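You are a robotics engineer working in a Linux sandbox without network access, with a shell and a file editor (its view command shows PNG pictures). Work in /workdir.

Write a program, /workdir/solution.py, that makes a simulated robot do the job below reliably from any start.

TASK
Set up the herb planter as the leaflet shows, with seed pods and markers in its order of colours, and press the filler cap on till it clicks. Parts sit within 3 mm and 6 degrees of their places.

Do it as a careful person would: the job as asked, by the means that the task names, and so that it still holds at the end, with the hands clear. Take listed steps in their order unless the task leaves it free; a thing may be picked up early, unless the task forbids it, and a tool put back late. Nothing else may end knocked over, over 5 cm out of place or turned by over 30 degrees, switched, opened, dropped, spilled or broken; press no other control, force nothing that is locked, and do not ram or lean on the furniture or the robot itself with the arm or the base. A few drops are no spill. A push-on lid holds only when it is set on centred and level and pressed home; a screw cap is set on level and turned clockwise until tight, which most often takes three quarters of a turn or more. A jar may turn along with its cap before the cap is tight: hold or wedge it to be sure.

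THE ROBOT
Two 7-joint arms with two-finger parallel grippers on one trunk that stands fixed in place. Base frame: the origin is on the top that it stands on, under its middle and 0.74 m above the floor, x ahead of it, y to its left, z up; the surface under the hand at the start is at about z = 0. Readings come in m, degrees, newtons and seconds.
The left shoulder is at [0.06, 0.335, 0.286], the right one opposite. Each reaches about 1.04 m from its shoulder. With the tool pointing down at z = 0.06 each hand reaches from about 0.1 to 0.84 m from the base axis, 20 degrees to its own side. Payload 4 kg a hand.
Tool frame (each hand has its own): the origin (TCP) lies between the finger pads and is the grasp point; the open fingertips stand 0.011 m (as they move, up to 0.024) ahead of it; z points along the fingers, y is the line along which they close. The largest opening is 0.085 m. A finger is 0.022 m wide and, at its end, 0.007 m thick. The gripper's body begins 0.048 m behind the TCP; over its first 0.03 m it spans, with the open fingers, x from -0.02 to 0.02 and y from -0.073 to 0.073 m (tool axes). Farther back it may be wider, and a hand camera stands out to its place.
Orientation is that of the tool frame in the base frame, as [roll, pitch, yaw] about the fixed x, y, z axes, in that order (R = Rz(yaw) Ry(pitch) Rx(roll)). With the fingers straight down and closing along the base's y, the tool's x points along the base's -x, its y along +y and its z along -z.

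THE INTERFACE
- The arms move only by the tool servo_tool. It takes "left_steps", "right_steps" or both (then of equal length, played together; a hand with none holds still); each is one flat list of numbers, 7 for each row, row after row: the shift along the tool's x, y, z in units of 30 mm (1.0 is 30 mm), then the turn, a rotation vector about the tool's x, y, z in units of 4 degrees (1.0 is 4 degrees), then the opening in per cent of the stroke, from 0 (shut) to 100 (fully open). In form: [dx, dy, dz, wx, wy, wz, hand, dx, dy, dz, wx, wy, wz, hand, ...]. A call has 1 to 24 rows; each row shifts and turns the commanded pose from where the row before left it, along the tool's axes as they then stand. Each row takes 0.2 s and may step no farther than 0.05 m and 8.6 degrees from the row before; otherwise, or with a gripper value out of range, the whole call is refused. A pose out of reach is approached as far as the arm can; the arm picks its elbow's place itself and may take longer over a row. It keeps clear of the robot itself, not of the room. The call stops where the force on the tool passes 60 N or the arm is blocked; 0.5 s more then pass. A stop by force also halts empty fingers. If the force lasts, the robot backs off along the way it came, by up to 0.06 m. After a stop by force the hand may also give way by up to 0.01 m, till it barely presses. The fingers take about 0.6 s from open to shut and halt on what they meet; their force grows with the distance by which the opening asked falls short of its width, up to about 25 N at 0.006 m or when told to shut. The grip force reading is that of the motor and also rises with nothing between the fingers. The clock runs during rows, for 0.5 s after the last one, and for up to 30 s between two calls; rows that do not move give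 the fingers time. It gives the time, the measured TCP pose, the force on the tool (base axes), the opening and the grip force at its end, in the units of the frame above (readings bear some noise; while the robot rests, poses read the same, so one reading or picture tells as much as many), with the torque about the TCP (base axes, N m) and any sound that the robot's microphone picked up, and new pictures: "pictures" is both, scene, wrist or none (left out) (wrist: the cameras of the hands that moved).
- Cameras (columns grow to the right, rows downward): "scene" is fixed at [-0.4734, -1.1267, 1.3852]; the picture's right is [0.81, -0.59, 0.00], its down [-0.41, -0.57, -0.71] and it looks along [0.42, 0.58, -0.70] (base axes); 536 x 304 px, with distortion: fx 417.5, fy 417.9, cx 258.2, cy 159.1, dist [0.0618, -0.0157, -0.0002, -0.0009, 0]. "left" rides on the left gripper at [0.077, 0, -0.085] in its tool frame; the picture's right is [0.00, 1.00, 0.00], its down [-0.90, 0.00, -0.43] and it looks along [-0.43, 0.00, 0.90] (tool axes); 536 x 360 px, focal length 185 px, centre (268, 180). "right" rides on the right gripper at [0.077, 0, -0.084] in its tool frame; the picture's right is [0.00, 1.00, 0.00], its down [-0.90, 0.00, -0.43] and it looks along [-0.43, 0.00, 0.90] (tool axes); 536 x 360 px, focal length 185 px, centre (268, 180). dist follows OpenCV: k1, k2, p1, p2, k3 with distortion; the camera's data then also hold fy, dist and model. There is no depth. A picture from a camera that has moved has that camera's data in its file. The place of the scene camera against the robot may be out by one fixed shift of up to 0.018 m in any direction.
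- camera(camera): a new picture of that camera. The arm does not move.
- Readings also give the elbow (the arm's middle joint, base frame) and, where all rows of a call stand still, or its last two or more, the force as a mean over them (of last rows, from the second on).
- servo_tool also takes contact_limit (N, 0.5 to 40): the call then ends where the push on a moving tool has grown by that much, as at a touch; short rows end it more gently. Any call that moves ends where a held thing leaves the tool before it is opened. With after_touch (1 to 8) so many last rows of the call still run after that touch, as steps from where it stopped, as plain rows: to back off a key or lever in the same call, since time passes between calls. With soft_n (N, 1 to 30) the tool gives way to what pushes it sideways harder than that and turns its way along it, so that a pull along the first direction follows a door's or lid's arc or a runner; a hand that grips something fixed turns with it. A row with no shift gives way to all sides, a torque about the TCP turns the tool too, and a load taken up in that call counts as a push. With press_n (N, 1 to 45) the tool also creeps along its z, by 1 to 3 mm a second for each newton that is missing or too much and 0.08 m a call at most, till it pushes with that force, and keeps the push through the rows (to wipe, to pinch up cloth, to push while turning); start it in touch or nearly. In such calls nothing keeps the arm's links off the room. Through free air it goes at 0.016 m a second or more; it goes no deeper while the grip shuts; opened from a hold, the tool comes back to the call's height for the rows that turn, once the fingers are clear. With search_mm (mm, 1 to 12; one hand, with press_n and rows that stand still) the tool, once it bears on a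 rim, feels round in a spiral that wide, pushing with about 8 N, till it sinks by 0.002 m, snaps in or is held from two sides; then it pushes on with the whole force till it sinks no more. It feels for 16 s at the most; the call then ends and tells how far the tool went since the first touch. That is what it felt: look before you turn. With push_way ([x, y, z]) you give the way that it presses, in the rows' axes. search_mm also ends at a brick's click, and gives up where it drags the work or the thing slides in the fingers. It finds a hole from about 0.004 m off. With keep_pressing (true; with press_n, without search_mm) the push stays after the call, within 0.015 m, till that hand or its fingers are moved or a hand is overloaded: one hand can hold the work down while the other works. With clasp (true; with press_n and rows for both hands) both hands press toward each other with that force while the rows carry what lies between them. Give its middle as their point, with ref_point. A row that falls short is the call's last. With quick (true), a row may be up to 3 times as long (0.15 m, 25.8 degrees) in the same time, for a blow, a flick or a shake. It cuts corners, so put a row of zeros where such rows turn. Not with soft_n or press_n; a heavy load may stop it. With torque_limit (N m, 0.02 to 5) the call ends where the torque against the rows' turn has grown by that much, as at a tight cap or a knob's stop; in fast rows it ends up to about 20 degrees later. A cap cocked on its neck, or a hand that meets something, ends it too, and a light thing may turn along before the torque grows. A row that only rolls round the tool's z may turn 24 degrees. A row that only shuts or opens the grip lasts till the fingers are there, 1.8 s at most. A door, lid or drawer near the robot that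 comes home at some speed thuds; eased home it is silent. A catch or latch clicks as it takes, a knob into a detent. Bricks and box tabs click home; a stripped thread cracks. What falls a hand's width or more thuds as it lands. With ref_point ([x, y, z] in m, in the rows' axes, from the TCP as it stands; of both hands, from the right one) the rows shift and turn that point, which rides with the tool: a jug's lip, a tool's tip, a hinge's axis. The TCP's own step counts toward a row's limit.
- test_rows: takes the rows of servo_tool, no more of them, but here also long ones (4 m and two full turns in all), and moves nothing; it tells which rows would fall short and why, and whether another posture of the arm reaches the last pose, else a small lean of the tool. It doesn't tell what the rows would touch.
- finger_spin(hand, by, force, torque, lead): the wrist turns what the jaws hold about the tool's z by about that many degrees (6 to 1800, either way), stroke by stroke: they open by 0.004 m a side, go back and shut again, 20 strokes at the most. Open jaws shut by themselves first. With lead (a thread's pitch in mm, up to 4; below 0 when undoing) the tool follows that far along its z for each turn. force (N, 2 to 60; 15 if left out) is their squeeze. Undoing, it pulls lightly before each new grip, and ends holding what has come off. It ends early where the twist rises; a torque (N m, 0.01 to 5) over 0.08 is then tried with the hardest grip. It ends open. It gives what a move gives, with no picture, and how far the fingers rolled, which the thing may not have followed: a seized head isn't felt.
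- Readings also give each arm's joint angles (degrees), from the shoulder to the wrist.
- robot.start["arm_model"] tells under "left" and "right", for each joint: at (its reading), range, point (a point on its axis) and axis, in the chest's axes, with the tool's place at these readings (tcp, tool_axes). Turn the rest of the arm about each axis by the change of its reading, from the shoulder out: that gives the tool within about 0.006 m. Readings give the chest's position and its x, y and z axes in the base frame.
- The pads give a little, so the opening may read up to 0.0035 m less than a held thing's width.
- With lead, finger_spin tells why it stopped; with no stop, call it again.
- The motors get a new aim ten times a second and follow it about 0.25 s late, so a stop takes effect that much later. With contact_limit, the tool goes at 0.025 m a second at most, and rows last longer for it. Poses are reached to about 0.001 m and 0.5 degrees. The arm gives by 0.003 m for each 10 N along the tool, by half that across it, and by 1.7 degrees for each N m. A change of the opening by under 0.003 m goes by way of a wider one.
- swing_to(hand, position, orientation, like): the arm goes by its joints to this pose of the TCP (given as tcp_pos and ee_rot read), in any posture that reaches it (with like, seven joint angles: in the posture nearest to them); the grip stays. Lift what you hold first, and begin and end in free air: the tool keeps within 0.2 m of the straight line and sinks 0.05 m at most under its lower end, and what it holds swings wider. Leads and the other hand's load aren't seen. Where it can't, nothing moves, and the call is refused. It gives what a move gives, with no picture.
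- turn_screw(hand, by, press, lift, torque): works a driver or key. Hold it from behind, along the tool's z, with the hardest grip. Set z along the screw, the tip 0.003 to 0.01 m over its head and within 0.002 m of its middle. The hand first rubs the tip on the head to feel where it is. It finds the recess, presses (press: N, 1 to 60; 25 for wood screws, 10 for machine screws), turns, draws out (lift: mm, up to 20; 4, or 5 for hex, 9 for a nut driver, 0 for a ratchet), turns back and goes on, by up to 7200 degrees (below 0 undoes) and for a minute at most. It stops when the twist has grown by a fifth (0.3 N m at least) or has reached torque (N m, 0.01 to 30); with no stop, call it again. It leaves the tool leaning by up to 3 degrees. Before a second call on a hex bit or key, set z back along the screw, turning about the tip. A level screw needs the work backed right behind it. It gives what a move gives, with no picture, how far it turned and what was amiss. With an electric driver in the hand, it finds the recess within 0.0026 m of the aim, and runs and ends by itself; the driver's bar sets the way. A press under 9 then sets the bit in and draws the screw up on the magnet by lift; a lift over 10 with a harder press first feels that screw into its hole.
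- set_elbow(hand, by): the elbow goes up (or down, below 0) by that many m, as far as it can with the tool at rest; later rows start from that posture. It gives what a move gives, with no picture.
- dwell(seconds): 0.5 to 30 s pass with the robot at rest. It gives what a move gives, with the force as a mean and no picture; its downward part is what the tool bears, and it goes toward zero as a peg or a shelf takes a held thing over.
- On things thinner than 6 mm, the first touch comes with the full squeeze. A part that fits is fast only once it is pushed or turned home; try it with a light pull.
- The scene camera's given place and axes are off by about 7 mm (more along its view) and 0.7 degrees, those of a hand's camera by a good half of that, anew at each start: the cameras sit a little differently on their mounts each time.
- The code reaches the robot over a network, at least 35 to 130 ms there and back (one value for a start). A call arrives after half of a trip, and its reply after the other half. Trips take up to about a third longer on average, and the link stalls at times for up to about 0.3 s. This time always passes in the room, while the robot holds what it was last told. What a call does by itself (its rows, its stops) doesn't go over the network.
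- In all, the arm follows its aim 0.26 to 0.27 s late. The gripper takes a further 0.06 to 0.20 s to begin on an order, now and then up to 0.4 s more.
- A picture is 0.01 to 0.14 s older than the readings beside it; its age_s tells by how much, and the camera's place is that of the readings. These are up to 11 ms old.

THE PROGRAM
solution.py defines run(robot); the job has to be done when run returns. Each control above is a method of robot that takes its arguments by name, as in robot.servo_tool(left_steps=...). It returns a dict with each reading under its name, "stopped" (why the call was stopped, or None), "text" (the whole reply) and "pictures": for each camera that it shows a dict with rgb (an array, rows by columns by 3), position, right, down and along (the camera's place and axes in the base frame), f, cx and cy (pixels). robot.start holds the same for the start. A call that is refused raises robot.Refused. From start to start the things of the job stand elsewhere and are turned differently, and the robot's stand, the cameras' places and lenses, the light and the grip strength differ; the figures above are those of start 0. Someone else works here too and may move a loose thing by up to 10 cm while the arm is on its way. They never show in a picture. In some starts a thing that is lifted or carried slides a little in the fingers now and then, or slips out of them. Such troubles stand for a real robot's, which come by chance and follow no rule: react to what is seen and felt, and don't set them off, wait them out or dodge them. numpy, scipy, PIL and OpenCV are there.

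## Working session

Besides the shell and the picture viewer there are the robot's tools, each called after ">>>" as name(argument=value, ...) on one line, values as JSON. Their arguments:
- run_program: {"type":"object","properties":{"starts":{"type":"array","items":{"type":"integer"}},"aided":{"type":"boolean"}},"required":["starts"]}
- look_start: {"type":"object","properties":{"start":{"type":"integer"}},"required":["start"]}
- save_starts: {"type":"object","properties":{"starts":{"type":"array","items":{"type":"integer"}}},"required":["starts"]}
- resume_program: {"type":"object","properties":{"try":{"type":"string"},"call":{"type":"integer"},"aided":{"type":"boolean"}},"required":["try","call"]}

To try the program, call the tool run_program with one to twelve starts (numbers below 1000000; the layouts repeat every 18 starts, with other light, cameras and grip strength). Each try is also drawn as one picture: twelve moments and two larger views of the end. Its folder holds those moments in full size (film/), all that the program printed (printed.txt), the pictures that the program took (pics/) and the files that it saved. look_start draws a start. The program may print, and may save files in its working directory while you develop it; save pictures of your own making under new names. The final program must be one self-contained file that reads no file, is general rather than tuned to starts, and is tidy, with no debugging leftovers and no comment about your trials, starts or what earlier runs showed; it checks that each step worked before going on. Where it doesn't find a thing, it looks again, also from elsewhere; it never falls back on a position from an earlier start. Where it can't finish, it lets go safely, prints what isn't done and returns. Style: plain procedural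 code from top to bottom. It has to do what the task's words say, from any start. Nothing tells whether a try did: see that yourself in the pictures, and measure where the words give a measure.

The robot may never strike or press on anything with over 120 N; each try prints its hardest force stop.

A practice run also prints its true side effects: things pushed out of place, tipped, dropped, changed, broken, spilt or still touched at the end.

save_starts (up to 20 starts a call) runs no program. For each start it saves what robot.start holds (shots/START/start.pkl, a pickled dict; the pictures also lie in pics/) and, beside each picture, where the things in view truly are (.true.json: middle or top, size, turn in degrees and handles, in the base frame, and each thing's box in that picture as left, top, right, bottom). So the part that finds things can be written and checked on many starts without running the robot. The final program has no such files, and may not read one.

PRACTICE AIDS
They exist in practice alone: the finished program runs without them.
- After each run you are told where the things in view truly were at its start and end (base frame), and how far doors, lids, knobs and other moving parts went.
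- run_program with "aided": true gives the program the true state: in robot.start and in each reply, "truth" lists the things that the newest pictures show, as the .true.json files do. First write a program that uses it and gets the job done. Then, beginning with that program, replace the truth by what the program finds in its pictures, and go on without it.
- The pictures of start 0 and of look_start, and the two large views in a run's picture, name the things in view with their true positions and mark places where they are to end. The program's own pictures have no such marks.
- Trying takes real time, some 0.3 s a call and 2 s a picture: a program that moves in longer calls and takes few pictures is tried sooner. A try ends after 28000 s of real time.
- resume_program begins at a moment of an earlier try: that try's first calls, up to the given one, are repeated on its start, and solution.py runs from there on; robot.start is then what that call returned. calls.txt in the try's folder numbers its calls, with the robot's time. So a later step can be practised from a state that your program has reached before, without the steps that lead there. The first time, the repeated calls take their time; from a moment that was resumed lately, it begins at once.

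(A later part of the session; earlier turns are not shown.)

>>> run_program(starts=[78,79,80,81,82,83,84,85,86,87,90,95], aided=false)

```text
start 78: the program ran to its end; ended at 1200 s after 705 calls; force stops 0; side effects: none; picture: runs/023_start78/film.png
truly, at the start (base frame, m): planter deck middle [0.354, 0.073, 0.025], turned -1.0 degrees; pod cup middle [0.248, -0.174, 0.03], turned 134.0 degrees; basil seed pod middle [0.191, -0.268, 0.034], turned -90.0 degrees; sprouting dome middle [0.325, -0.621, 0.024], turned -145.0 degrees; basil marker middle [0.321, 0.169, 0.03], turned -91.0 degrees; pod cup middle [0.26, -0.37, 0.038], turned 93.0 degrees; chive seed pod middle [0.486, -0.537, 0.042], turned -169.0 degrees; sprouting dome middle [0.422, -0.661, 0.02], turned -31.0 degrees; chive marker middle [0.461, 0.167, 0.03], turned -91.0 degrees; pod cup middle [0.451, -0.405, 0.038], turned 65.0 degrees; dill seed pod middle [0.378, -0.549, 0.042], turned 6.0 degrees; sprouting dome middle [0.411, -0.484, 0.028], turned -172.0 degrees; dill marker middle [0.251, 0.171, 0.03], turned -91.0 degrees; pod cup middle [0.483, -0.283, 0.03], turned -43.0 degrees; thyme seed pod middle [0.168, -0.403, 0.034], turned 62.0 degrees; sprouting dome middle [0.609, -0.438, 0.02], turned -162.0 degrees
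truly, at the end (base frame, m): planter deck middle [0.367, -0.173, 0.077], turned -90.0 degrees; pod cup middle [0.371, -0.065, 0.049], turned 89.0 degrees; basil seed pod middle [0.37, -0.066, 0.056], turned -61.0 degrees; sprouting dome middle [0.371, -0.215, 0.088], turned 80.0 degrees; basil marker middle [0.327, -0.064, 0.087], turned -90.0 degrees; pod cup middle [0.371, -0.281, 0.049], turned 153.0 degrees; chive seed pod middle [0.371, -0.131, 0.056], turned 160.0 degrees; sprouting dome middle [0.371, -0.065, 0.088], turned 149.0 degrees; chive marker middle [0.327, -0.13, 0.087], turned -90.0 degrees; pod cup middle [0.371, -0.215, 0.049], turned -146.0 degrees; dill seed pod middle [0.371, -0.215, 0.056], turned -70.0 degrees; sprouting dome middle [0.372, -0.13, 0.088], turned -82.0 degrees; dill marker middle [0.328, -0.215, 0.087], turned -90.0 degrees; pod cup middle [0.371, -0.131, 0.049], turned 17.0 degrees; thyme seed pod middle [0.371, -0.28, 0.056], turned -148.0 degrees; sprouting dome middle [0.37, -0.281, 0.088], turned 93.0 degrees
The planter is set up.

start 79: the program ran to its end; ended at 1152 s after 688 calls; force stops 0; side effects: none; picture: runs/023_start79/film.png
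truly, at the start (base frame, m): planter deck middle [0.357, 0.082, 0.025], turned 5.0 degrees; pod cup middle [0.256, -0.538, 0.038], turned 114.0 degrees; basil seed pod middle [0.23, -0.226, 0.034], turned 136.0 degrees; sprouting dome middle [0.665, -0.65, 0.02], turned -84.0 degrees; basil marker middle [0.313, 0.175, 0.03], turned -85.0 degrees; pod cup middle [0.353, -0.36, 0.038], turned -86.0 degrees; chive seed pod middle [0.163, -0.29, 0.034], turned -177.0 degrees; sprouting dome middle [0.38, -0.711, 0.02], turned 137.0 degrees; chive marker middle [0.453, 0.187, 0.03], turned -85.0 degrees; pod cup middle [0.206, -0.079, 0.03], turned -157.0 degrees; dill seed pod middle [0.384, -0.481, 0.042], turned 135.0 degrees; sprouting dome middle [0.202, -0.676, 0.02], turned -126.0 degrees; pod cup middle [0.481, -0.269, 0.03], turned 5.0 degrees; thyme seed pod middle [0.232, -0.417, 0.042], turned -49.0 degrees; sprouting dome middle [0.468, -0.471, 0.028], turned -139.0 degrees; thyme marker middle [0.383, 0.181, 0.03], turned -85.0 degrees
truly, at the end (base frame, m): planter deck middle [0.367, -0.172, 0.077], turned -90.0 degrees; pod cup middle [0.371, -0.214, 0.049], turned 145.0 degrees; basil seed pod middle [0.371, -0.063, 0.056], turned 60.0 degrees; sprouting dome middle [0.373, -0.129, 0.088], turned 125.0 degrees; basil marker middle [0.328, -0.063, 0.087], turned -90.0 degrees; pod cup middle [0.371, -0.28, 0.049], turned -26.0 degrees; chive seed pod middle [0.372, -0.129, 0.056], turned 19.0 degrees; sprouting dome middle [0.372, -0.064, 0.088], turned -74.0 degrees; chive marker middle [0.327, -0.129, 0.087], turned -90.0 degrees; pod cup middle [0.372, -0.129, 0.049], turned 174.0 degrees; dill seed pod middle [0.371, -0.214, 0.056], turned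 -180.0 degrees; sprouting dome middle [0.371, -0.214, 0.088], turned -173.0 degrees; dill marker middle [0.327, -0.215, 0.087], turned -90.0 degrees; pod cup middle [0.371, -0.064, 0.049], turned 81.0 degrees; thyme seed pod middle [0.371, -0.279, 0.056], turned 26.0 degrees; sprouting dome middle [0.371, -0.28, 0.088], turned 56.0 degrees
The planter is set up.

start 80: the program ran to its end; ended at 1207 s after 700 calls; force stops 0; side effects: none; picture: runs/023_start80/film.png
truly, at the start (base frame, m): planter deck middle [0.169, -0.114, 0.021], turned 68.0 degrees; pod cup middle [0.456, -0.684, 0.03], turned 137.0 degrees; basil seed pod middle [0.489, -0.137, 0.034], turned 168.0 degrees; sprouting dome middle [0.334, -0.533, 0.028], turned -156.0 degrees; basil marker middle [0.329, 0.159, 0.03], turned -88.0 degrees; pod cup middle [0.459, -0.519, 0.038], turned -87.0 degrees; chive seed pod middle [0.167, -0.41, 0.034], turned -46.0 degrees; sprouting dome middle [0.479, -0.306, 0.02], turned 39.0 degrees; chive marker middle [0.469, 0.163, 0.03], turned -88.0 degrees; pod cup middle [0.406, -0.395, 0.038], turned 90.0 degrees; dill seed pod middle [0.246, -0.553, 0.042], turned 68.0 degrees; sprouting dome middle [0.652, -0.603, 0.02], turned -110.0 degrees; dill marker middle [0.259, 0.157, 0.03], turned -88.0 degrees; pod cup middle [0.641, -0.506, 0.03], turned 9.0 degrees; thyme seed pod middle [0.091, -0.437, 0.034], turned 28.0 degrees; sprouting dome middle [0.343, -0.462, 0.028], turned 5.0 degrees
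truly, at the end (base frame, m): planter deck middle [0.367, -0.171, 0.077], turned -90.0 degrees; pod cup middle [0.371, -0.064, 0.049], turned -180.0 degrees; basil seed pod middle [0.37, -0.064, 0.056], turned 167.0 degrees; sprouting dome middle [0.372, -0.214, 0.088], turned 159.0 degrees; basil marker middle [0.327, -0.063, 0.087], turned -90.0 degrees; pod cup middle [0.371, -0.214, 0.049], turned 168.0 degrees; chive seed pod middle [0.373, -0.131, 0.056], turned 106.0 degrees; sprouting dome middle [0.372, -0.064, 0.088], turned -6.0 degrees; chive marker middle [0.328, -0.13, 0.087], turned -90.0 degrees; pod cup middle [0.372, -0.28, 0.049], turned 179.0 degrees; dill seed pod middle [0.372, -0.215, 0.056], turned -127.0 degrees; sprouting dome middle [0.372, -0.13, 0.088], turned 176.0 degrees; dill marker middle [0.328, -0.213, 0.087], turned -90.0 degrees; pod cup middle [0.372, -0.13, 0.049], turned -64.0 degrees; thyme seed pod middle [0.371, -0.28, 0.056], turned 177.0 degrees; sprouting dome middle [0.372, -0.28, 0.088], turned 64.0 degrees
The planter is set up.

start 81: the program ran to its end; ended at 1315 s after 765 calls; force stops 0; side effects: none; picture: runs/023_start81/film.png
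truly, at the start (base frame, m): planter deck middle [0.367, 0.125, 0.025], turned 0.0 degrees; pod cup middle [0.311, -0.309, 0.038], turned -99.0 degrees; basil seed pod middle [0.68, -0.468, 0.034], turned -174.0 degrees; sprouting dome middle [0.224, -0.223, 0.02], turned -143.0 degrees; basil marker middle [0.332, 0.221, 0.03], turned -90.0 degrees; pod cup middle [0.501, -0.587, 0.02], turned -175.0 degrees; chive seed pod middle [0.475, -0.169, 0.034], turned 21.0 degrees; sprouting dome middle [0.662, -0.384, 0.02], turned 20.0 degrees; chive marker middle [0.472, 0.221, 0.03], turned -90.0 degrees; pod cup middle [0.187, -0.085, 0.03], turned 111.0 degrees; dill marker middle [0.262, 0.221, 0.03], turned -90.0 degrees; pod cup middle [0.404, -0.476, 0.038], turned -160.0 degrees; thyme seed pod middle [0.166, -0.34, 0.034], turned -47.0 degrees; sprouting dome middle [0.167, -0.612, 0.02], turned 86.0 degrees; thyme marker middle [0.402, 0.221, 0.03], turned -90.0 degrees; float gauge middle [0.473, 0.316, 0.041], turned 125.0 degrees
truly, at the end (base frame, m): planter deck middle [0.367, -0.122, 0.077], turned -90.0 degrees; pod cup middle [0.372, -0.229, 0.049], turned -85.0 degrees; basil seed pod middle [0.371, -0.015, 0.056], turned -10.0 degrees; sprouting dome middle [0.371, -0.014, 0.088], turned 173.0 degrees; basil marker middle [0.326, -0.014, 0.087], turned -90.0 degrees; pod cup middle [0.372, -0.164, 0.049], turned 60.0 degrees; chive seed pod middle [0.371, -0.08, 0.056], turned 37.0 degrees; sprouting dome middle [0.372, -0.229, 0.088], turned -161.0 degrees; chive marker middle [0.327, -0.08, 0.087], turned -90.0 degrees; pod cup middle [0.371, -0.014, 0.049], turned 89.0 degrees; dill seed pod middle [0.371, -0.163, 0.056], turned -5.0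 degrees; sprouting dome middle [0.371, -0.163, 0.088], turned -96.0 degrees; dill marker middle [0.327, -0.164, 0.087], turned -90.0 degrees; pod cup middle [0.372, -0.08, 0.049], turned -130.0 degrees; thyme seed pod middle [0.372, -0.229, 0.056], turned -121.0 degrees; sprouting dome middle [0.371, -0.079, 0.088], turned -153.0 degrees
The planter is set up.

start 82: the program ran to its end; ended at 1406 s after 772 calls; force stops 0; side effects: none; picture: runs/023_start82/film.png
truly, at the start (base frame, m): planter deck middle [0.33, 0.451, 0.025], turned -177.0 degrees; pod cup middle [0.171, 0.035, 0.02], turned 129.0 degrees; basil seed pod middle [0.183, 0.197, 0.034], turned 159.0 degrees; sprouting dome middle [0.236, -0.215, 0.025], turned 73.0 degrees; basil marker middle [0.332, 0.571, 0.03], turned -90.0 degrees; pod cup middle [0.624, -0.038, 0.03], turned 103.0 degrees; chive seed pod middle [0.221, -0.049, 0.042], turned -81.0 degrees; sprouting dome middle [0.476, -0.182, 0.028], turned -106.0 degrees; chive marker middle [0.472, 0.571, 0.03], turned -90.0 degrees; pod cup middle [0.332, 0.041, 0.038], turned -13.0 degrees; dill seed pod middle [0.353, -0.074, 0.042], turned -112.0 degrees; sprouting dome middle [0.486, 0.092, 0.02], turned 167.0 degrees; dill marker middle [0.262, 0.571, 0.03], turned -90.0 degrees; pod cup middle [0.107, -0.008, 0.03], turned 36.0 degrees; thyme seed pod middle [0.215, 0.127, 0.034], turned 28.0 degrees; sprouting dome middle [0.439, -0.285, 0.02], turned 67.0 degrees
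truly, at the end (base frame, m): planter deck middle [0.368, 0.229, 0.077], turned -90.0 degrees; pod cup middle [0.372, 0.336, 0.049], turned -46.0 degrees; basil seed pod middle [0.373, 0.336, 0.056], turned 39.0 degrees; sprouting dome middle [0.372, 0.336, 0.088], turned -76.0 degrees; basil marker middle [0.328, 0.338, 0.087], turned -90.0 degrees; pod cup middle [0.372, 0.271, 0.049], turned 149.0 degrees; chive seed pod middle [0.372, 0.27, 0.056], turned -141.0 degrees; sprouting dome middle [0.371, 0.12, 0.088], turned 90.0 degrees; chive marker middle [0.328, 0.271, 0.087], turned -90.0 degrees; pod cup middle [0.371, 0.12, 0.049], turned -29.0 degrees; dill seed pod middle [0.372, 0.187, 0.056], turned 24.0 degrees; sprouting dome middle [0.372, 0.187, 0.088], turned 91.0 degrees; dill marker middle [0.328, 0.187, 0.087], turned -90.0 degrees; pod cup middle [0.371, 0.186, 0.049], turned -25.0 degrees; thyme seed pod middle [0.371, 0.121, 0.056], turned 43.0 degrees; sprouting dome middle [0.372, 0.27, 0.088], turned -7.0 degrees
The planter is set up.

start 83: the program ran to its end; ended at 1371 s after 768 calls; force stops 0; side effects: none; picture: runs/023_start83/film.png
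truly, at the start (base frame, m): planter deck middle [0.367, 0.075, 0.025], turned 0.0 degrees; pod cup middle [0.162, -0.148, 0.03], turned 133.0 degrees; basil seed pod middle [0.382, -0.728, 0.034], turned -164.0 degrees; sprouting dome middle [0.609, -0.56, 0.02], turned -172.0 degrees; basil marker middle [0.332, 0.171, 0.03], turned -90.0 degrees; pod cup middle [0.117, -0.432, 0.03], turned 53.0 degrees; chive seed pod middle [0.497, -0.54, 0.042], turned -72.0 degrees; sprouting dome middle [0.34, -0.511, 0.028], turned -45.0 degrees; chive marker middle [0.472, 0.171, 0.03], turned -90.0 degrees; pod cup middle [0.458, -0.401, 0.038], turned 169.0 degrees; dill seed pod middle [0.442, -0.69, 0.034], turned -66.0 degrees; sprouting dome middle [0.494, -0.473, 0.028], turned 169.0 degrees; dill marker middle [0.262, 0.171, 0.03], turned -90.0 degrees; pod cup middle [0.486, -0.249, 0.03], turned -134.0 degrees; thyme seed pod middle [0.229, -0.291, 0.034], turned 32.0 degrees; sprouting dome middle [0.595, -0.444, 0.02], turned 12.0 degrees
truly, at the end (base frame, m): planter deck middle [0.366, -0.172, 0.077], turned -90.0 degrees; pod cup middle [0.37, -0.214, 0.049], turned 120.0 degrees; basil seed pod middle [0.371, -0.064, 0.056], turned -88.0 degrees; sprouting dome middle [0.37, -0.279, 0.088], turned 9.0 degrees; basil marker middle [0.327, -0.064, 0.087], turned -90.0 degrees; pod cup middle [0.37, -0.28, 0.049], turned -177.0 degrees; chive seed pod middle [0.371, -0.131, 0.056], turned -12.0 degrees; sprouting dome middle [0.37, -0.213, 0.088], turned 120.0 degrees; chive marker middle [0.327, -0.13, 0.087], turned -91.0 degrees; dill seed pod middle [0.369, -0.213, 0.056], turned 69.0 degrees; sprouting dome middle [0.37, -0.064, 0.088], turned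 153.0 degrees; dill marker middle [0.326, -0.214, 0.087], turned -90.0 degrees; pod cup middle [0.371, -0.13, 0.049], turned -74.0 degrees; thyme seed pod middle [0.37, -0.28, 0.056], turned 106.0 degrees; sprouting dome middle [0.371, -0.13, 0.088], turned 131.0 degrees; thyme marker middle [0.326, -0.279, 0.087], turned -90.0 degrees
The planter is set up.

start 84: the program ran to its end; ended at 1609 s after 959 calls; force stops 0; side effects: none; picture: runs/023_start84/film.png
truly, at the start (base frame, m): planter deck middle [0.367, 0.075, 0.025], turned 0.0 degrees; pod cup middle [0.183, -0.242, 0.03], turned -44.0 degrees; basil seed pod middle [0.259, -0.301, 0.034], turned 101.0 degrees; sprouting dome middle [0.238, -0.392, 0.028], turned 131.0 degrees; basil marker middle [0.332, 0.171, 0.03], turned -90.0 degrees; pod cup middle [0.446, -0.404, 0.038], turned 13.0 degrees; chive seed pod middle [0.172, -0.52, 0.016], turned 91.0 degrees; sprouting dome middle [0.337, -0.653, 0.02], turned -89.0 degrees; chive marker middle [0.472, 0.171, 0.03], turned -90.0 degrees; pod cup middle [0.363, -0.521, 0.038], turned 160.0 degrees; dill seed pod middle [0.559, -0.434, 0.016], turned 89.0 degrees; sprouting dome middle [0.475, -0.568, 0.028], turned 102.0 degrees; dill marker middle [0.262, 0.171, 0.03], turned -90.0 degrees; pod cup middle [0.645, -0.54, 0.03], turned -163.0 degrees; thyme seed pod middle [0.594, -0.466, 0.034], turned 106.0 degrees; sprouting dome middle [0.214, -0.647, 0.02], turned -11.0 degrees
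truly, at the end (base frame, m): planter deck middle [0.367, -0.171, 0.077], turned -90.0 degrees; pod cup middle [0.373, -0.279, 0.049], turned 17.0 degrees; basil seed pod middle [0.37, -0.063, 0.056], turned 74.0 degrees; sprouting dome middle [0.37, -0.129, 0.088], turned -168.0 degrees; basil marker middle [0.326, -0.063, 0.087], turned -90.0 degrees; pod cup middle [0.37, -0.063, 0.049], turned 44.0 degrees; chive seed pod middle [0.371, -0.13, 0.056], turned -109.0 degrees; sprouting dome middle [0.37, -0.063, 0.088], turned -134.0 degrees; chive marker middle [0.326, -0.13, 0.087], turned -90.0 degrees; pod cup middle [0.371, -0.129, 0.049], turned 115.0 degrees; dill seed pod middle [0.371, -0.215, 0.056], turned -175.0 degrees; sprouting dome middle [0.372, -0.279, 0.088], turned 178.0 degrees; dill marker middle [0.327, -0.213, 0.087], turned -90.0 degrees; pod cup middle [0.371, -0.214, 0.049], turned 3.0 degrees; thyme seed pod middle [0.372, -0.279, 0.056], turned -118.0 degrees; sprouting dome middle [0.371, -0.213, 0.088], turned -117.0 degrees
The planter is set up.

start 85: the program ran to its end; ended at 1286 s after 789 calls; force stops 0; side effects: none; picture: runs/023_start85/film.png
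truly, at the start (base frame, m): planter deck middle [0.304, 0.241, 0.025], turned 3.0 degrees; basil seed pod middle [0.122, -0.455, 0.034], turned 152.0 degrees; sprouting dome middle [0.544, -0.483, 0.02], turned -12.0 degrees; basil marker middle [0.264, 0.335, 0.03], turned -87.0 degrees; pod cup middle [0.441, -0.212, 0.038], turned -108.0 degrees; chive seed pod middle [0.201, -0.057, 0.034], turned -156.0 degrees; sprouting dome middle [0.225, -0.32, 0.028], turned 93.0 degrees; chive marker middle [0.403, 0.343, 0.03], turned -87.0 degrees; pod cup middle [0.273, -0.221, 0.038], turned -161.0 degrees; dill seed pod middle [0.191, -0.53, 0.034], turned -1.0 degrees; sprouting dome middle [0.226, -0.398, 0.028], turned -75.0 degrees; dill marker middle [0.194, 0.331, 0.03], turned -87.0 degrees; thyme seed pod middle [0.436, -0.405, 0.042], turned -65.0 degrees; sprouting dome middle [0.611, -0.37, 0.02], turned -162.0 degrees; thyme marker middle [0.334, 0.339, 0.03], turned -87.0 degrees; float gauge middle [0.234, 0.503, 0.041], turned 90.0 degrees
truly, at the end (base frame, m): planter deck middle [0.318, -0.022, 0.077], turned -90.0 degrees; pod cup middle [0.322, -0.064, 0.049], turned -58.0 degrees; basil seed pod middle [0.321, 0.085, 0.056], turned 94.0 degrees; sprouting dome middle [0.321, 0.085, 0.088], turned 2.0 degrees; basil marker middle [0.278, 0.086, 0.087], turned -89.0 degrees; pod cup middle [0.322, 0.085, 0.049], turned -122.0 degrees; chive seed pod middle [0.321, 0.02, 0.056], turned -34.0 degrees; sprouting dome middle [0.322, 0.02, 0.088], turned -88.0 degrees; chive marker middle [0.277, 0.02, 0.087], turned -90.0 degrees; pod cup middle [0.322, -0.13, 0.049], turned 154.0 degrees; dill seed pod middle [0.322, -0.064, 0.056], turned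 -154.0 degrees; sprouting dome middle [0.321, -0.064, 0.088], turned -60.0 degrees; dill marker middle [0.278, -0.064, 0.087], turned -90.0 degrees; pod cup middle [0.322, 0.02, 0.049], turned -58.0 degrees; thyme seed pod middle [0.323, -0.131, 0.056], turned 85.0 degrees; sprouting dome middle [0.322, -0.13, 0.088], turned 167.0 degrees
The planter is set up.

start 86: the program ran to its end; ended at 1183 s after 711 calls; force stops 0; side effects: none; picture: runs/023_start86/film.png
truly, at the start (base frame, m): planter deck middle [0.365, 0.308, 0.025], turned 1.0 degrees; pod cup middle [0.277, -0.446, 0.03], turned 110.0 degrees; sprouting dome middle [0.21, -0.334, 0.026], turned 149.0 degrees; basil marker middle [0.329, 0.404, 0.03], turned -89.0 degrees; pod cup middle [0.148, 0.022, 0.03], turned 50.0 degrees; chive seed pod middle [0.427, -0.457, 0.034], turned 125.0 degrees; sprouting dome middle [0.573, -0.489, 0.02], turned 137.0 degrees; chive marker middle [0.469, 0.405, 0.03], turned -89.0 degrees; pod cup middle [0.622, -0.256, 0.03], turned 67.0 degrees; sprouting dome middle [0.241, -0.152, 0.028], turned 93.0 degrees; dill marker middle [0.259, 0.403, 0.03], turned -89.0 degrees; pod cup middle [0.24, 0.018, 0.03], turned -12.0 degrees; thyme seed pod middle [0.242, -0.058, 0.034], turned 3.0 degrees; sprouting dome middle [0.546, -0.345, 0.024], turned 130.0 degrees; thyme marker middle [0.399, 0.404, 0.03], turned -89.0 degrees; float gauge middle [0.418, 0.552, 0.041], turned 62.0 degrees
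truly, at the end (base frame, m): planter deck middle [0.367, 0.027, 0.077], turned -90.0 degrees; pod cup middle [0.371, -0.015, 0.049], turned 95.0 degrees; basil seed pod middle [0.372, 0.136, 0.056], turned -111.0 degrees; sprouting dome middle [0.371, -0.015, 0.088], turned 166.0 degrees; basil marker middle [0.327, 0.136, 0.087], turned -90.0 degrees; pod cup middle [0.371, -0.08, 0.049], turned 154.0 degrees; chive seed pod middle [0.372, 0.069, 0.056], turned -175.0 degrees; sprouting dome middle [0.371, 0.136, 0.088], turned -58.0 degrees; chive marker middle [0.327, 0.069, 0.087], turned -90.0 degrees; pod cup middle [0.371, 0.136, 0.049], turned 83.0 degrees; dill seed pod middle [0.371, -0.014, 0.056], turned 107.0 degrees; sprouting dome middle [0.371, -0.08, 0.088], turned -27.0 degrees; dill marker middle [0.327, -0.015, 0.087], turned -90.0 degrees; pod cup middle [0.371, 0.069, 0.049], turned -58.0 degrees; thyme seed pod middle [0.371, -0.081, 0.056], turned 18.0 degrees; sprouting dome middle [0.371, 0.069, 0.088], turned 176.0 degrees
The planter is set up.

start 87: the program ran to its end; ended at 1137 s after 710 calls; force stops 0; side effects: none; picture: runs/023_start87/film.png
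truly, at the start (base frame, m): planter deck middle [0.285, 0.139, 0.025], turned -7.0 degrees; pod cup middle [0.128, -0.064, 0.03], turned -131.0 degrees; basil seed pod middle [0.144, -0.581, 0.034], turned -159.0 degrees; sprouting dome middle [0.513, -0.44, 0.02], turned 78.0 degrees; basil marker middle [0.262, 0.239, 0.03], turned -97.0 degrees; pod cup middle [0.442, -0.036, 0.03], turned 69.0 degrees; sprouting dome middle [0.157, -0.364, 0.026], turned 79.0 degrees; chive marker middle [0.401, 0.222, 0.03], turned -97.0 degrees; pod cup middle [0.256, -0.461, 0.038], turned -38.0 degrees; dill seed pod middle [0.271, -0.53, 0.042], turned -100.0 degrees; sprouting dome middle [0.388, -0.574, 0.024], turned -36.0 degrees; dill marker middle [0.193, 0.248, 0.03], turned -97.0 degrees; pod cup middle [0.209, -0.267, 0.03], turned -98.0 degrees; thyme seed pod middle [0.427, -0.194, 0.034], turned 158.0 degrees; sprouting dome middle [0.426, -0.471, 0.028], turned -166.0 degrees; thyme marker middle [0.332, 0.23, 0.03], turned -97.0 degrees
truly, at the end (base frame, m): planter deck middle [0.317, -0.123, 0.077], turned -90.0 degrees; pod cup middle [0.321, -0.014, 0.049], turned -88.0 degrees; basil seed pod middle [0.322, -0.014, 0.056], turned -144.0 degrees; sprouting dome middle [0.321, -0.015, 0.088], turned -178.0 degrees; basil marker middle [0.277, -0.015, 0.087], turned -90.0 degrees; pod cup middle [0.322, -0.081, 0.049], turned 60.0 degrees; chive seed pod middle [0.322, -0.081, 0.056], turned -2.0 degrees; sprouting dome middle [0.321, -0.081, 0.088], turned 18.0 degrees; chive marker middle [0.276, -0.081, 0.087], turned -90.0 degrees; pod cup middle [0.322, -0.231, 0.049], turned -9.0 degrees; dill seed pod middle [0.322, -0.164, 0.056], turned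 -9.0 degrees; sprouting dome middle [0.322, -0.231, 0.088], turned -96.0 degrees; dill marker middle [0.276, -0.165, 0.087], turned -90.0 degrees; pod cup middle [0.321, -0.164, 0.049], turned -145.0 degrees; thyme seed pod middle [0.322, -0.231, 0.056], turned -80.0 degrees; sprouting dome middle [0.321, -0.164, 0.088], turned 29.0 degrees
The planter is set up.

start 90: the program ran to its end; ended at 1425 s after 821 calls; force stops 0; side effects: none; picture: runs/023_start90/film.png
truly, at the start (base frame, m): planter deck middle [0.302, 0.226, 0.025], turned -1.0 degrees; basil seed pod middle [0.333, -0.338, 0.042], turned 68.0 degrees; basil marker middle [0.269, 0.323, 0.03], turned -91.0 degrees; pod cup middle [0.046, -0.214, 0.03], turned -127.0 degrees; chive seed pod middle [0.281, -0.21, 0.042], turned 79.0 degrees; sprouting dome middle [0.545, -0.317, 0.02], turned -100.0 degrees; chive marker middle [0.409, 0.32, 0.03], turned -91.0 degrees; pod cup middle [0.149, 0.023, 0.03], turned -122.0 degrees; dill seed pod middle [0.162, -0.141, 0.034], turned 136.0 degrees; sprouting dome middle [0.504, -0.511, 0.02], turned -29.0 degrees; dill marker middle [0.199, 0.324, 0.03], turned -91.0 degrees; pod cup middle [0.327, -0.27, 0.038], turned -96.0 degrees; thyme seed pod middle [0.432, -0.135, 0.034], turned -42.0 degrees; sprouting dome middle [0.405, -0.265, 0.028], turned -116.0 degrees; thyme marker middle [0.339, 0.321, 0.03], turned -91.0 degrees; float gauge middle [0.336, 0.494, 0.041], turned 91.0 degrees
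truly, at the end (base frame, m): planter deck middle [0.318, -0.021, 0.077], turned -90.0 degrees; pod cup middle [0.322, -0.063, 0.049], turned 180.0 degrees; basil seed pod middle [0.323, 0.087, 0.056], turned -143.0 degrees; sprouting dome middle [0.322, 0.021, 0.088], turned -20.0 degrees; basil marker middle [0.278, 0.086, 0.087], turned -90.0 degrees; pod cup middle [0.321, -0.129, 0.049], turned 166.0 degrees; chive seed pod middle [0.321, 0.02, 0.056], turned -12.0 degrees; sprouting dome middle [0.322, 0.087, 0.088], turned 125.0 degrees; chive marker middle [0.278, 0.021, 0.087], turned -90.0 degrees; pod cup middle [0.322, 0.087, 0.049], turned -75.0 degrees; dill seed pod middle [0.322, -0.063, 0.056], turned -138.0 degrees; sprouting dome middle [0.321, -0.129, 0.088], turned 127.0 degrees; dill marker middle [0.277, -0.063, 0.087], turned -90.0 degrees; pod cup middle [0.321, 0.021, 0.049], turned -149.0 degrees; thyme seed pod middle [0.32, -0.129, 0.056], turned 17.0 degrees; sprouting dome middle [0.321, -0.063, 0.088], turned 20.0 degrees
The planter is set up.

start 95: the program ran to its end; ended at 1155 s after 706 calls; force stops 0; side effects: none; picture: runs/023_start95/film.png
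truly, at the start (base frame, m): planter deck middle [0.367, 0.075, 0.025], turned 0.0 degrees; pod cup middle [0.173, -0.218, 0.03], turned 110.0 degrees; basil seed pod middle [0.65, -0.457, 0.034], turned 151.0 degrees; sprouting dome middle [0.25, -0.4, 0.028], turned -105.0 degrees; basil marker middle [0.332, 0.171, 0.03], turned -90.0 degrees; pod cup middle [0.108, -0.086, 0.03], turned -140.0 degrees; chive seed pod middle [0.172, -0.401, 0.034], turned -138.0 degrees; sprouting dome middle [0.493, -0.576, 0.028], turned 25.0 degrees; chive marker middle [0.472, 0.171, 0.03], turned -90.0 degrees; pod cup middle [0.444, -0.389, 0.038], turned 47.0 degrees; dill seed pod middle [0.332, -0.545, 0.042], turned -80.0 degrees; sprouting dome middle [0.513, -0.698, 0.02], turned 109.0 degrees; dill marker middle [0.262, 0.171, 0.03], turned -90.0 degrees; pod cup middle [0.403, -0.476, 0.038], turned -37.0 degrees; thyme seed pod middle [0.601, -0.53, 0.034], turned -56.0 degrees; sprouting dome middle [0.25, -0.528, 0.028], turned -89.0 degrees
truly, at the end (base frame, m): planter deck middle [0.367, -0.172, 0.077], turned -90.0 degrees; pod cup middle [0.37, -0.064, 0.049], turned 18.0 degrees; basil seed pod middle [0.37, -0.063, 0.056], turned 166.0 degrees; sprouting dome middle [0.371, -0.13, 0.088], turned -44.0 degrees; basil marker middle [0.326, -0.063, 0.087], turned -90.0 degrees; pod cup middle [0.371, -0.279, 0.049], turned 131.0 degrees; chive seed pod middle [0.37, -0.13, 0.056], turned 27.0 degrees; sprouting dome middle [0.371, -0.28, 0.088], turned 100.0 degrees; chive marker middle [0.327, -0.129, 0.087], turned -90.0 degrees; pod cup middle [0.371, -0.13, 0.049], turned 92.0 degrees; dill seed pod middle [0.371, -0.215, 0.056], turned -36.0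 degrees; sprouting dome middle [0.371, -0.064, 0.088], turned -26.0 degrees; dill marker middle [0.327, -0.213, 0.087], turned -90.0 degrees; pod cup middle [0.371, -0.215, 0.049], turned -150.0 degrees; thyme seed pod middle [0.371, -0.279, 0.056], turned -10.0 degrees; sprouting dome middle [0.371, -0.215, 0.088], turned 90.0 degrees
The planter is set up.
```

```bash
cd /workdir; cmp solution.py tmp/solution_023_final.py && echo same; cat ends2.py; ls runs/023_start78 runs/023_start78/pics | head -30; head -20 runs/023_start78/calls.txt; for d in runs/023_start*; do echo $d $(cat $d/printed.txt | tr '\n' ' ' | cut -c1-200); done
```

```text
same
"""For each try of a run, the late hand picture that shows cap and gauge best."""
import sys,glob,json,cv2,numpy as np
run=sys.argv[1];ims=[];only=[int(a) for a in sys.argv[2:]]
for d in sorted(glob.glob(f'runs/{run}_start*'),key=lambda d:int(d.split('start')[1])):
    k=int(d.split('start')[1])
    if only and k not in only:continue
    fs=sorted(glob.glob(d+'/pics/*_[lr]*.png'),key=lambda f:int(f.split('/')[-1].split('_')[0]))[-4:];best=None
    for n,f in enumerate(fs):
        im=cv2.imread(f);h=cv2.cvtColor(im,cv2.COLOR_BGR2HSV)
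        b=((h[...,0]>98)&(h[...,0]<120)&(h[...,1]>120)&(h[...,2]>70)).sum();o=((h[...,0]>6)&(h[...,0]<13)&(h[...,1]>175)&(h[...,2]>150)).sum()
        s=min(b,150)*min(o+1,60)+n
        if best is None or s>best[0]:best=(s,im,f)
    im=best[1][::-1,::-1].copy();cv2.putText(im,f"{k} {best[2].split('/')[-1]}",(3,16),0,0.6,(0,0,255),2);ims.append(im)
c=min(3,len(ims));ims+=[np.zeros_like(ims[0])]*(-len(ims)%c)
cv2.imwrite('tmp/a.png',np.vstack([np.hstack(ims[i:i+c]) for i in range(0,len(ims),c)]))
runs/023_start78:
calls.txt
film
film.png
pics
printed.txt
solution.py

runs/023_start78/pics:
000_left.json
000_left.png
000_right.json
000_right.png
000_scene.json
000_scene.png
002_right.json
002_right.png
005_right.json
005_right.png
008_right.json
008_right.png
010_right.json
010_right.png
013_right.json
013_right.png
015_right.json
015_right.png
018_right.json
018_right.png
020_right.json
1 2.8 s swing_to
2 3.6 s servo_tool
3 5.2 s swing_to
4 6.0 s servo_tool
5 11.3 s swing_to
6 12.1 s servo_tool
7 14.4 s swing_to
8 15.2 s servo_tool
9 17.7 s swing_to
10 18.5 s servo_tool
11 20.5 s swing_to
12 21.3 s servo_tool
13 23.9 s swing_to
14 24.7 s servo_tool
15 28.1 s swing_to
16 28.9 s servo_tool
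17 31.7 s swing_to
18 32.5 s servo_tool
19 36.8 s swing_to
20 39.4 s swing_to
runs/023_start78 The planter is set up.
runs/023_start79 The planter is set up.
runs/023_start80 The planter is set up.
runs/023_start81 The planter is set up.
runs/023_start82 The planter is set up.
runs/023_start83 The planter is set up.
runs/023_start84 The planter is set up.
runs/023_start85 The planter is set up.
runs/023_start86 The planter is set up.
runs/023_start87 The planter is set up.
runs/023_start90 The planter is set up.
runs/023_start95 The planter is set up.
```

```bash
cd /workdir; OMP_NUM_THREADS=1 python ends2.py 023 2>&1 | tail -15
```

```text
(no output)
```

View /workdir/tmp/a.png

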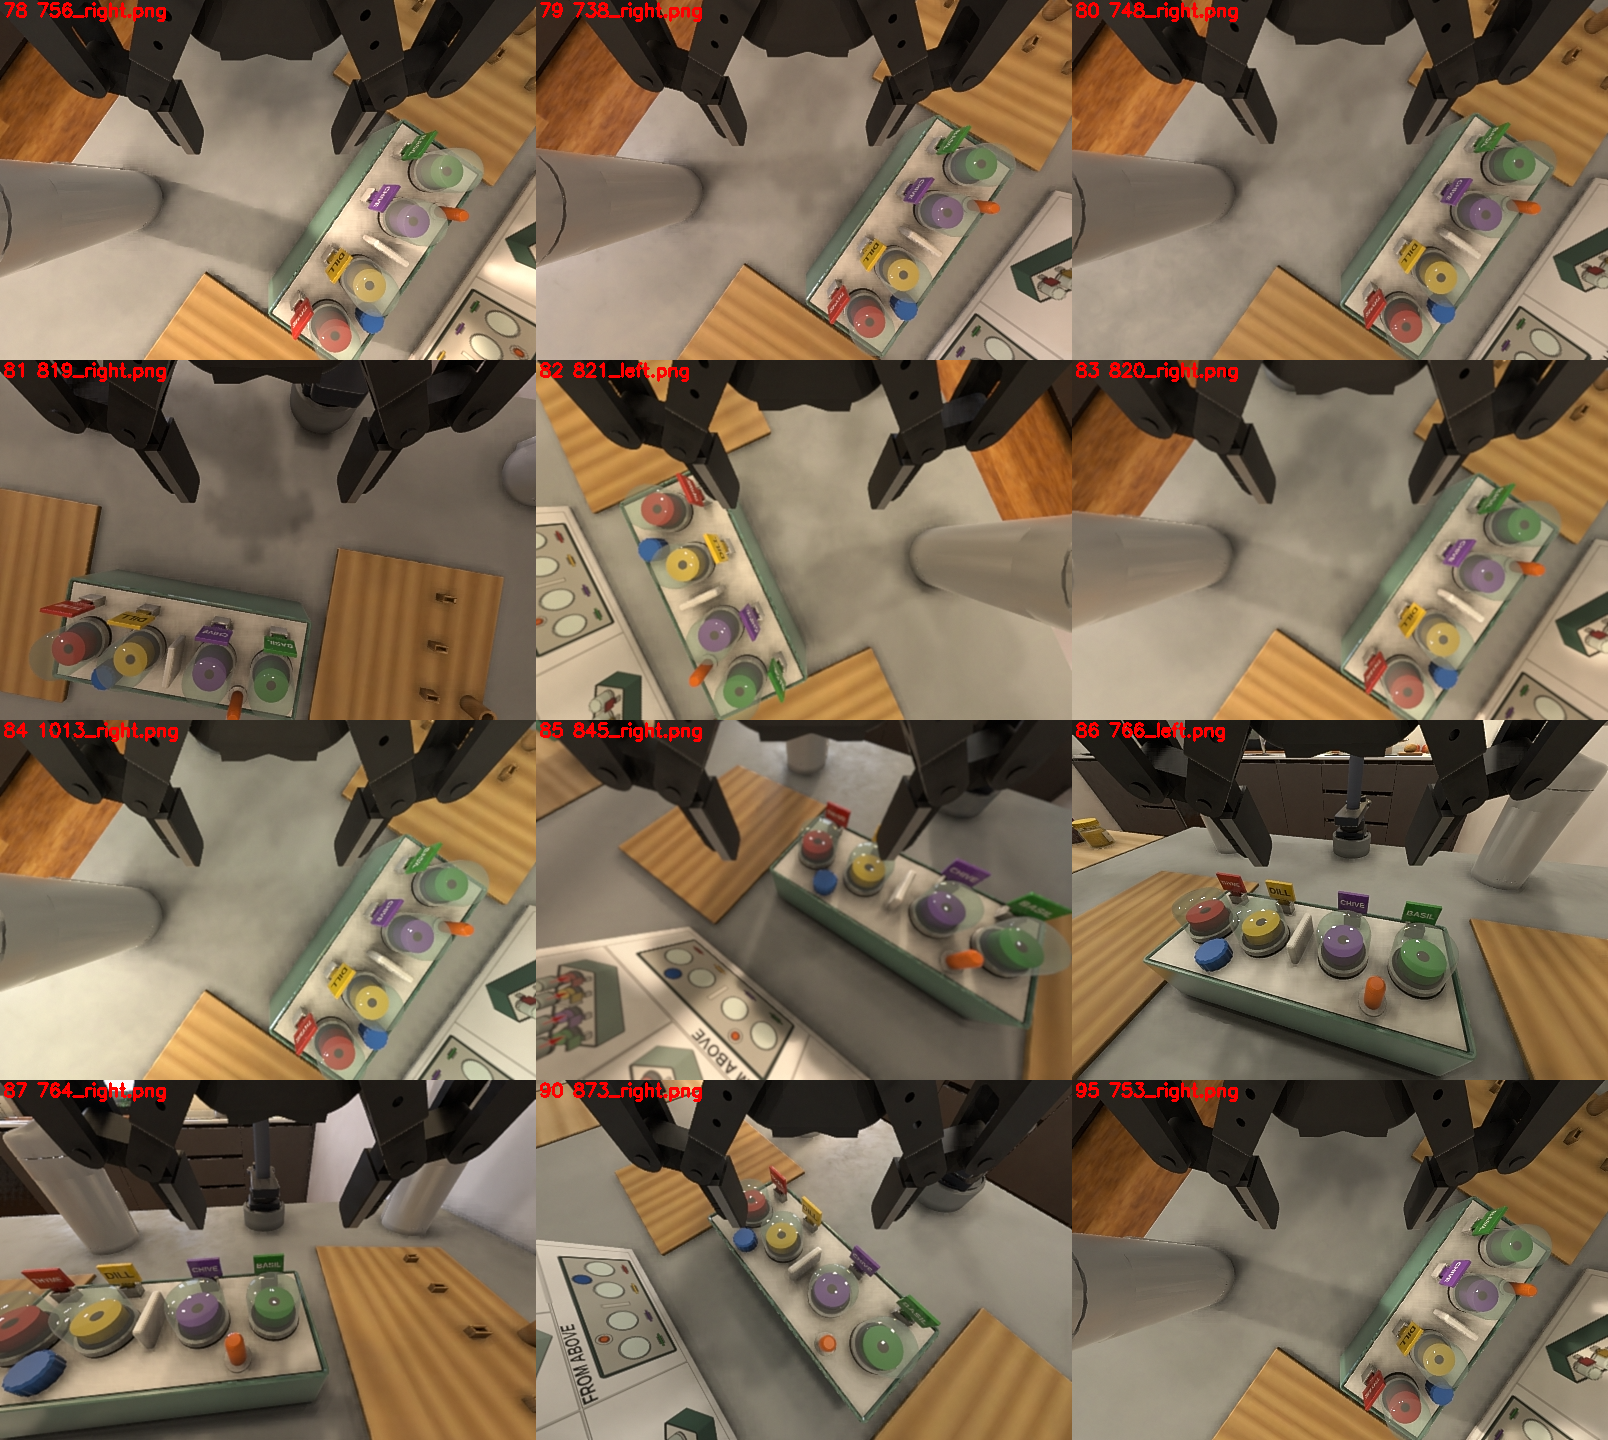

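```bash
cd /workdir; cat runs/023_start84/pics/002_right.json | head -c 900; echo; for d in runs/023_start*; do echo $d $(ls $d/pics/*.png | wc -l) $(awk '{print $4}' $d/calls.txt | sort | uniq -c | tr '\n' ' '); done; cat src/i_handling.py
```

```text
{"position": [0.29, -0.0206, 0.3263], "right": [-0.003, 1.0, -0.0], "down": [0.4941, 0.0016, 0.8694], "along": [0.8694, 0.0026, -0.4941], "f": 184.8, "cx": 268.0, "cy": 180.0, "age_s": 0.029}
runs/023_start78 140 504 servo_tool 162 swing_to 39 test_rows
runs/023_start79 135 486 servo_tool 164 swing_to 38 test_rows
runs/023_start80 140 499 servo_tool 162 swing_to 39 test_rows
runs/023_start81 146 540 servo_tool 185 swing_to 40 test_rows
runs/023_start82 163 520 servo_tool 206 swing_to 46 test_rows
runs/023_start83 166 534 servo_tool 192 swing_to 41 test_rows
runs/023_start84 171 688 servo_tool 221 swing_to 50 test_rows
runs/023_start85 145 570 servo_tool 180 swing_to 39 test_rows
runs/023_start86 139 486 servo_tool 187 swing_to 38 test_rows
runs/023_start87 136 509 servo_tool 163 swing_to 38 test_rows
runs/023_start90 159 564 servo_tool 213 swing_to 44 test_rows
runs/023_start95 136 513 servo_tool 155 swing_to 38 test_rows
# ---------------------------------------------------------------- handling

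def holding(w, hand):
    across = w['held'][hand]['across']
    return bool(max(across - 0.005, 0.002) < width(w, hand) < across + 0.004)


def rise(w, hand, slow=0.025):
    """Straight up to cruising height, gently for the first stretch; away from the other arm if that is in the way."""
    p, R = pose(w, hand)
    top = lifted(p, R, width(w, hand), load_points(w, hand), 0)
    if top[2] > p[2] + 0.001:
        clear = p + UP * min(slow, top[2] - p[2])
        way = line((p, R), clear, R, 0.007) + line((clear, R), top, R, 0.025)
        if not follow(w, hand, way) and not w['read']['stopped']:
            go(w, hand, top + 0.03 * unit((p - w['arm'][other(hand)]['shoulder']) * [1, 1, 0]), R, step=0.01)


def let_go(w, hand):
    w['held'].pop(hand, None)
    grip(w, hand, min(width(w, hand) + 0.008, OPEN))
    rise(w, hand)


def open_wide(w, hand, p, R):
    """Has the fingers open out of the camera's way where a pose leaves room for that."""
    roomy = clearance(w, hand, p[None], R[None], OPEN, obstacles(w, hand))[0] > 0.006
    w['gap'][hand] = OPEN if roomy else w['gap'][hand]


def hover(w, hand, p, R, load):
    """Travels to cruising height over a pose; tells whether the hand is there and can go down and up again."""
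    top = lifted(p, R, w['gap'][hand], load)
    if not (park(w, other(hand)) and travel(w, hand, top, R)):
        return False
    return reachable(w, hand, [(p + (top - p) * t, R) for t in (0.75, 0.5, 0.25, 0, 0.25, 0.5, 0.75, 1)])


def pick(w, plan):
    """Picks a part up as planned, looking at it on the way down; tells whether it is in the hand."""
    hand, thing, gap = plan['hand'], plan['thing'], plan['gap']
    log('PICK', name(thing), hand, 'lean', plan['lean'], 'total %.1f' % plan['total'], thing['p'], 'tilt %.0f' % tilt(thing), 'goal', plan['goal'][0], 't', w['read']['t'])  # DEV
    p, R = tool_pose(thing['p'], thing['R'] @ plan['spin'], plan['hold'])
    load = points_in_hand(thing['kind'], plan['hold'])
    w['gap'][hand] = gap
    open_wide(w, hand, lifted(p, R, gap, load), R)
    if not hover(w, hand, p, R, load):
        log('NO HOVER')  # DEV
        w['failed'].append((hand, p, R))
        return False
    for near in (False, True):
        if near:
            w['gap'][hand] = gap
            go(w, hand, np.r_[p[:2], pose(w, hand)[0][2]], R)
            go(w, hand, np.r_[p[:2], highest(thing) + 0.008 - (hand_points(gap)[0] @ R[2]).min()], R, step=0.015)
        doubtful = check_parts(w, look(w, hand), thing)
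        audit(w, [thing])  # DEV
        if doubtful:
            w['failed'] += [(hand, p, R)] * any(each is thing for each in doubtful)
            rise(w, hand)
            look_again(w, doubtful)
            return False
        p, R = tool_pose(thing['p'], thing['R'] @ plan['spin'], plan['hold'])
    if highest(thing) - lowest(thing) < 0.01:
        # The pads would ride over so flat a part unless their tips graze what it lies on.
        p[2] = lowest(thing) - 0.0005 - (hand_points(plan['across'])[0] @ R[2]).min()
    settle(w, hand, p, R, 0.0007)
    if go(w, hand, p, R, step=0.005, contact_limit=4):
        settle(w, hand, p, R, 0.0007, 3)
    if pose(w, hand)[0][2] < p[2] + 0.0035:
        at, axes = pose(w, hand)
        hold = np.where([1, 0, 1], axes.T @ (thing['p'] - at), plan['hold'][0]), plan['hold'][1] @ plan['spin'].T
        thing.update(across=plan['across'], origin=(thing['p'], thing['R']), hold=hold, first_hold=hold)
        w['held'][hand] = thing
        grip(w, hand, 0)
        if plan.get('rough'):
            thing['across'] = width(w, hand) + 0.001
        if holding(w, hand):
            rise(w, hand, DEPTHS[thing['kind']][0] / 1000 + 0.01)
            return True
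        del w['held'][hand]
        grip(w, hand, gap)
    log('PICK FAILED')  # DEV
    w['failed'].append((hand, p, R))
    rise(w, hand)
    look_again(w, [thing])
    return False


def measure_hold(w, hand, view, suspicious):
    """Finds how the part sits between the pads: mostly it only slides along the fingers, but it can also swivel."""
    thing, (p, R) = w['held'][hand], view['tool']

    def attempt(give, x, z, swivel):
        swung, hold = R @ turn([0, 1, 0], swivel), thing['first_hold']
        trial = dict(thing, p=p + R @ [x, 0, z] + swung @ hold[0], R=swung @ hold[1])
        fit(w, [trial], [view], (4, 3, 2, 1.5), give=give, but=[thing], axes=R)
        return trial

    def best_of(give, *starts):
        return max((attempt(give, *start) for start in itertools.product(*starts)), key=lambda trial: trial['match'])
    best = best_of((0.01, 0.01, 3, 0.01, 0.01, 0.01), [0], (0, 0.003, 0.007), [0])
    slid = free = best  # DEV
    if suspicious or best['match'] < 0.5:
        free = best_of((2, 0.2, 2, 0.3, 3, 0.3), (-0.005, 0, 0.005), (0, 0.005, 0.01), (-12, 0, 12))
        if free['seen'] > 50 and free['match'] > best['match'] + 0.2 * (not suspicious):
            best = free
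    thing.update(p=p + R @ thing['hold'][0], R=R @ thing['hold'][1])
    log('  hold', name(thing), 'match %.2f %d' % (best['match'], best['seen']), 'shift', np.round(R.T @ (best['p'] - thing['p']) * 1000, 1), np.round(Rotation.from_matrix(R.T @ best['R'] @ thing['R'].T @ R).as_rotvec(degrees=True), 1), 'slid %.2f free %.2f' % (slid['match'], free['match']), np.round(R.T @ (free['p'] - thing['p']) * 1000, 1), round(angle(free['R'][:, 2], slid['R'][:, 2]), 1))  # DEV
    audit(w, [thing, slid, free])  # DEV
    if best['match'] > 0.4:
        thing.update(p=best['p'], R=best['R'], hold=(R.T @ (best['p'] - p), R.T @ best['R']))


def lower(w, hand, p, R, short):
    """Goes down till the part bears, and hops about where that is on a rim; tells whether it came down to p."""
    kind = w['held'][hand]['kind']
    hops = np.array(list(itertools.product(range(-4, 5), repeat=2))) * HOPS[kind]
    for hop in sorted((hop for hop in hops if np.hypot(*hop) < 3.25), key=lambda hop: np.hypot(*hop)):
        aim = p + known(w, 'tank')['R'][:, :2] @ hop / 1000
        settle(w, hand, aim, R)
        go(w, hand, aim - UP * 0.008, R, step=0.003, contact_limit=4)
        at = pose(w, hand)[0]
        log('  lower', np.round(hop, 1), np.round((at - p) * 1000, 1))  # DEV
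        if not holding(w, hand):
            return False
        if at[2] < p[2] + short:
            if kind in ('deck', 'cup', 'pod', 'dome'):
                centre = p if kind == 'cup' else aim
                go(w, hand, np.r_[centre[:2], at[2] + 0.0007], R)
                settle(w, hand, centre, R)
            return holding(w, hand)
        go(w, hand, at + UP * 0.003, R)
    return False


def put(w, hand, p, R, depth=45, short=30):
    """Brings the held part over the pose (p, R) and lowers it there, `depth` mm deep into its seat."""
    thing, caught = w['held'][hand], False
    for _ in range(3):
        score, axes = best_setting(w, hand, thing, thing['hold'], thing['across'], p, R)
        if score == -np.inf or not holding(w, hand):
            return False
        log('PUT', name(thing), 'score %.1f' % score, p)  # DEV
        at, to = tool_pose(p, axes, thing['hold'])
        if hover(w, hand, at, to, load_points(w, hand)) and holding(w, hand):
            measure_hold(w, hand, look(w, hand), caught)
            at, to = tool_pose(p, axes, thing['hold'])
            if rate(w, hand, at[None], to[None], [thing['across']] * 2, obstacles(w, hand), None)[0] == -np.inf:
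                continue
            go(w, hand, np.r_[at[:2], pose(w, hand)[0][2]], to, step=0.012)
            go(w, hand, at + UP * (depth + 4) / 1000, to, step=0.012)
            if holding(w, hand) and lower(w, hand, at, to, short / 1000):
                thing.update(p=p, R=axes, since=w['read']['t'])
                return True
            caught = True
            rise(w, hand, depth / 1000)
        w['failed'] += [(hand, at, to)] * holding(w, hand)
    return False


def set_aside(w, hand):
    """Puts the held part down where it came from or at a free place, and lets go of it."""
    thing = w['held'][hand]
    stops = stopovers(w, thing, False) + stopovers(w, thing, True)
    for p, R in [thing['origin']] + [(stop['p'], stop['R']) for stop in stops]:
        if not holding(w, hand) or put(w, hand, p, R):
            break
    else:
        p, R = pose(w, hand)
        for place, _ in free_places(w, thing):
            if travel(w, hand, np.r_[place[:2], p[2]], R):
                break
        go(w, hand, pose(w, hand)[0] * [1, 1, 0], step=0.005, contact_limit=3)
    let_go(w, hand)


def press(w, hand, tries):
    """Presses straight down till a click is heard; each try is a force and how widely to feel about."""
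    for force, feel in tries:
        if not w['clicked'] and (hand not in w['held'] or holding(w, hand)):
            feeling = dict(search_mm=feel) if feel else {}
            rest(w, hand, 6, press_n=force, push_way=(-pose(w, hand)[1][2]).tolist(), **feeling)
            w['clicked'] = 'snap' in w['heard']


def touch(w, hand, p, R):
    """Brings shut fingertips down to a pose, till they bear; tells whether the hand could go there."""
    there = hover(w, hand, p, R, None)
    if there:
        grip(w, hand, 0)
        go(w, hand, p + UP * 0.012, R, step=0.012, contact_limit=5)
        settle(w, hand, p, R)
        go(w, hand, p - UP * 0.012, R, step=0.003, contact_limit=3)
    w['failed'].append((hand, p, R))
    return there


def press_with_fingertips(w, cap):
    """Presses on a cap that lies in its seat."""
    score, hand, p, R = best_touch(w, [crown(cap)], [cap])
    log('FINGERTIPS', hand, score)  # DEV
    if score > -np.inf and touch(w, hand, p, R):
        press(w, hand, ((16, 0), (24, 0), (34, 0)))
        rise(w, hand)


def nudge(w, thing):
    """Shifts a part that can't be gripped where it lies, and looks where it is then."""
    plan = plan_nudge(w, thing)
    log('NUDGE', name(thing), middle(thing), 'tilt %.0f' % tilt(thing), plan and (plan[0], plan[1].round(3).tolist(), round(angle(plan[2][:, 2], -UP)), plan[3].round(3).tolist()))  # DEV
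    if plan and touch(w, *plan[:3]):
        hand, _, R, shift = plan
        start = pose(w, hand)
        play(w, hand, line(start, start[0] + shift, R, 0.005), press_n=3, push_way=(-R[2]).tolist(), contact_limit=6)
        rise(w, hand)
    look_again(w, [thing])
```

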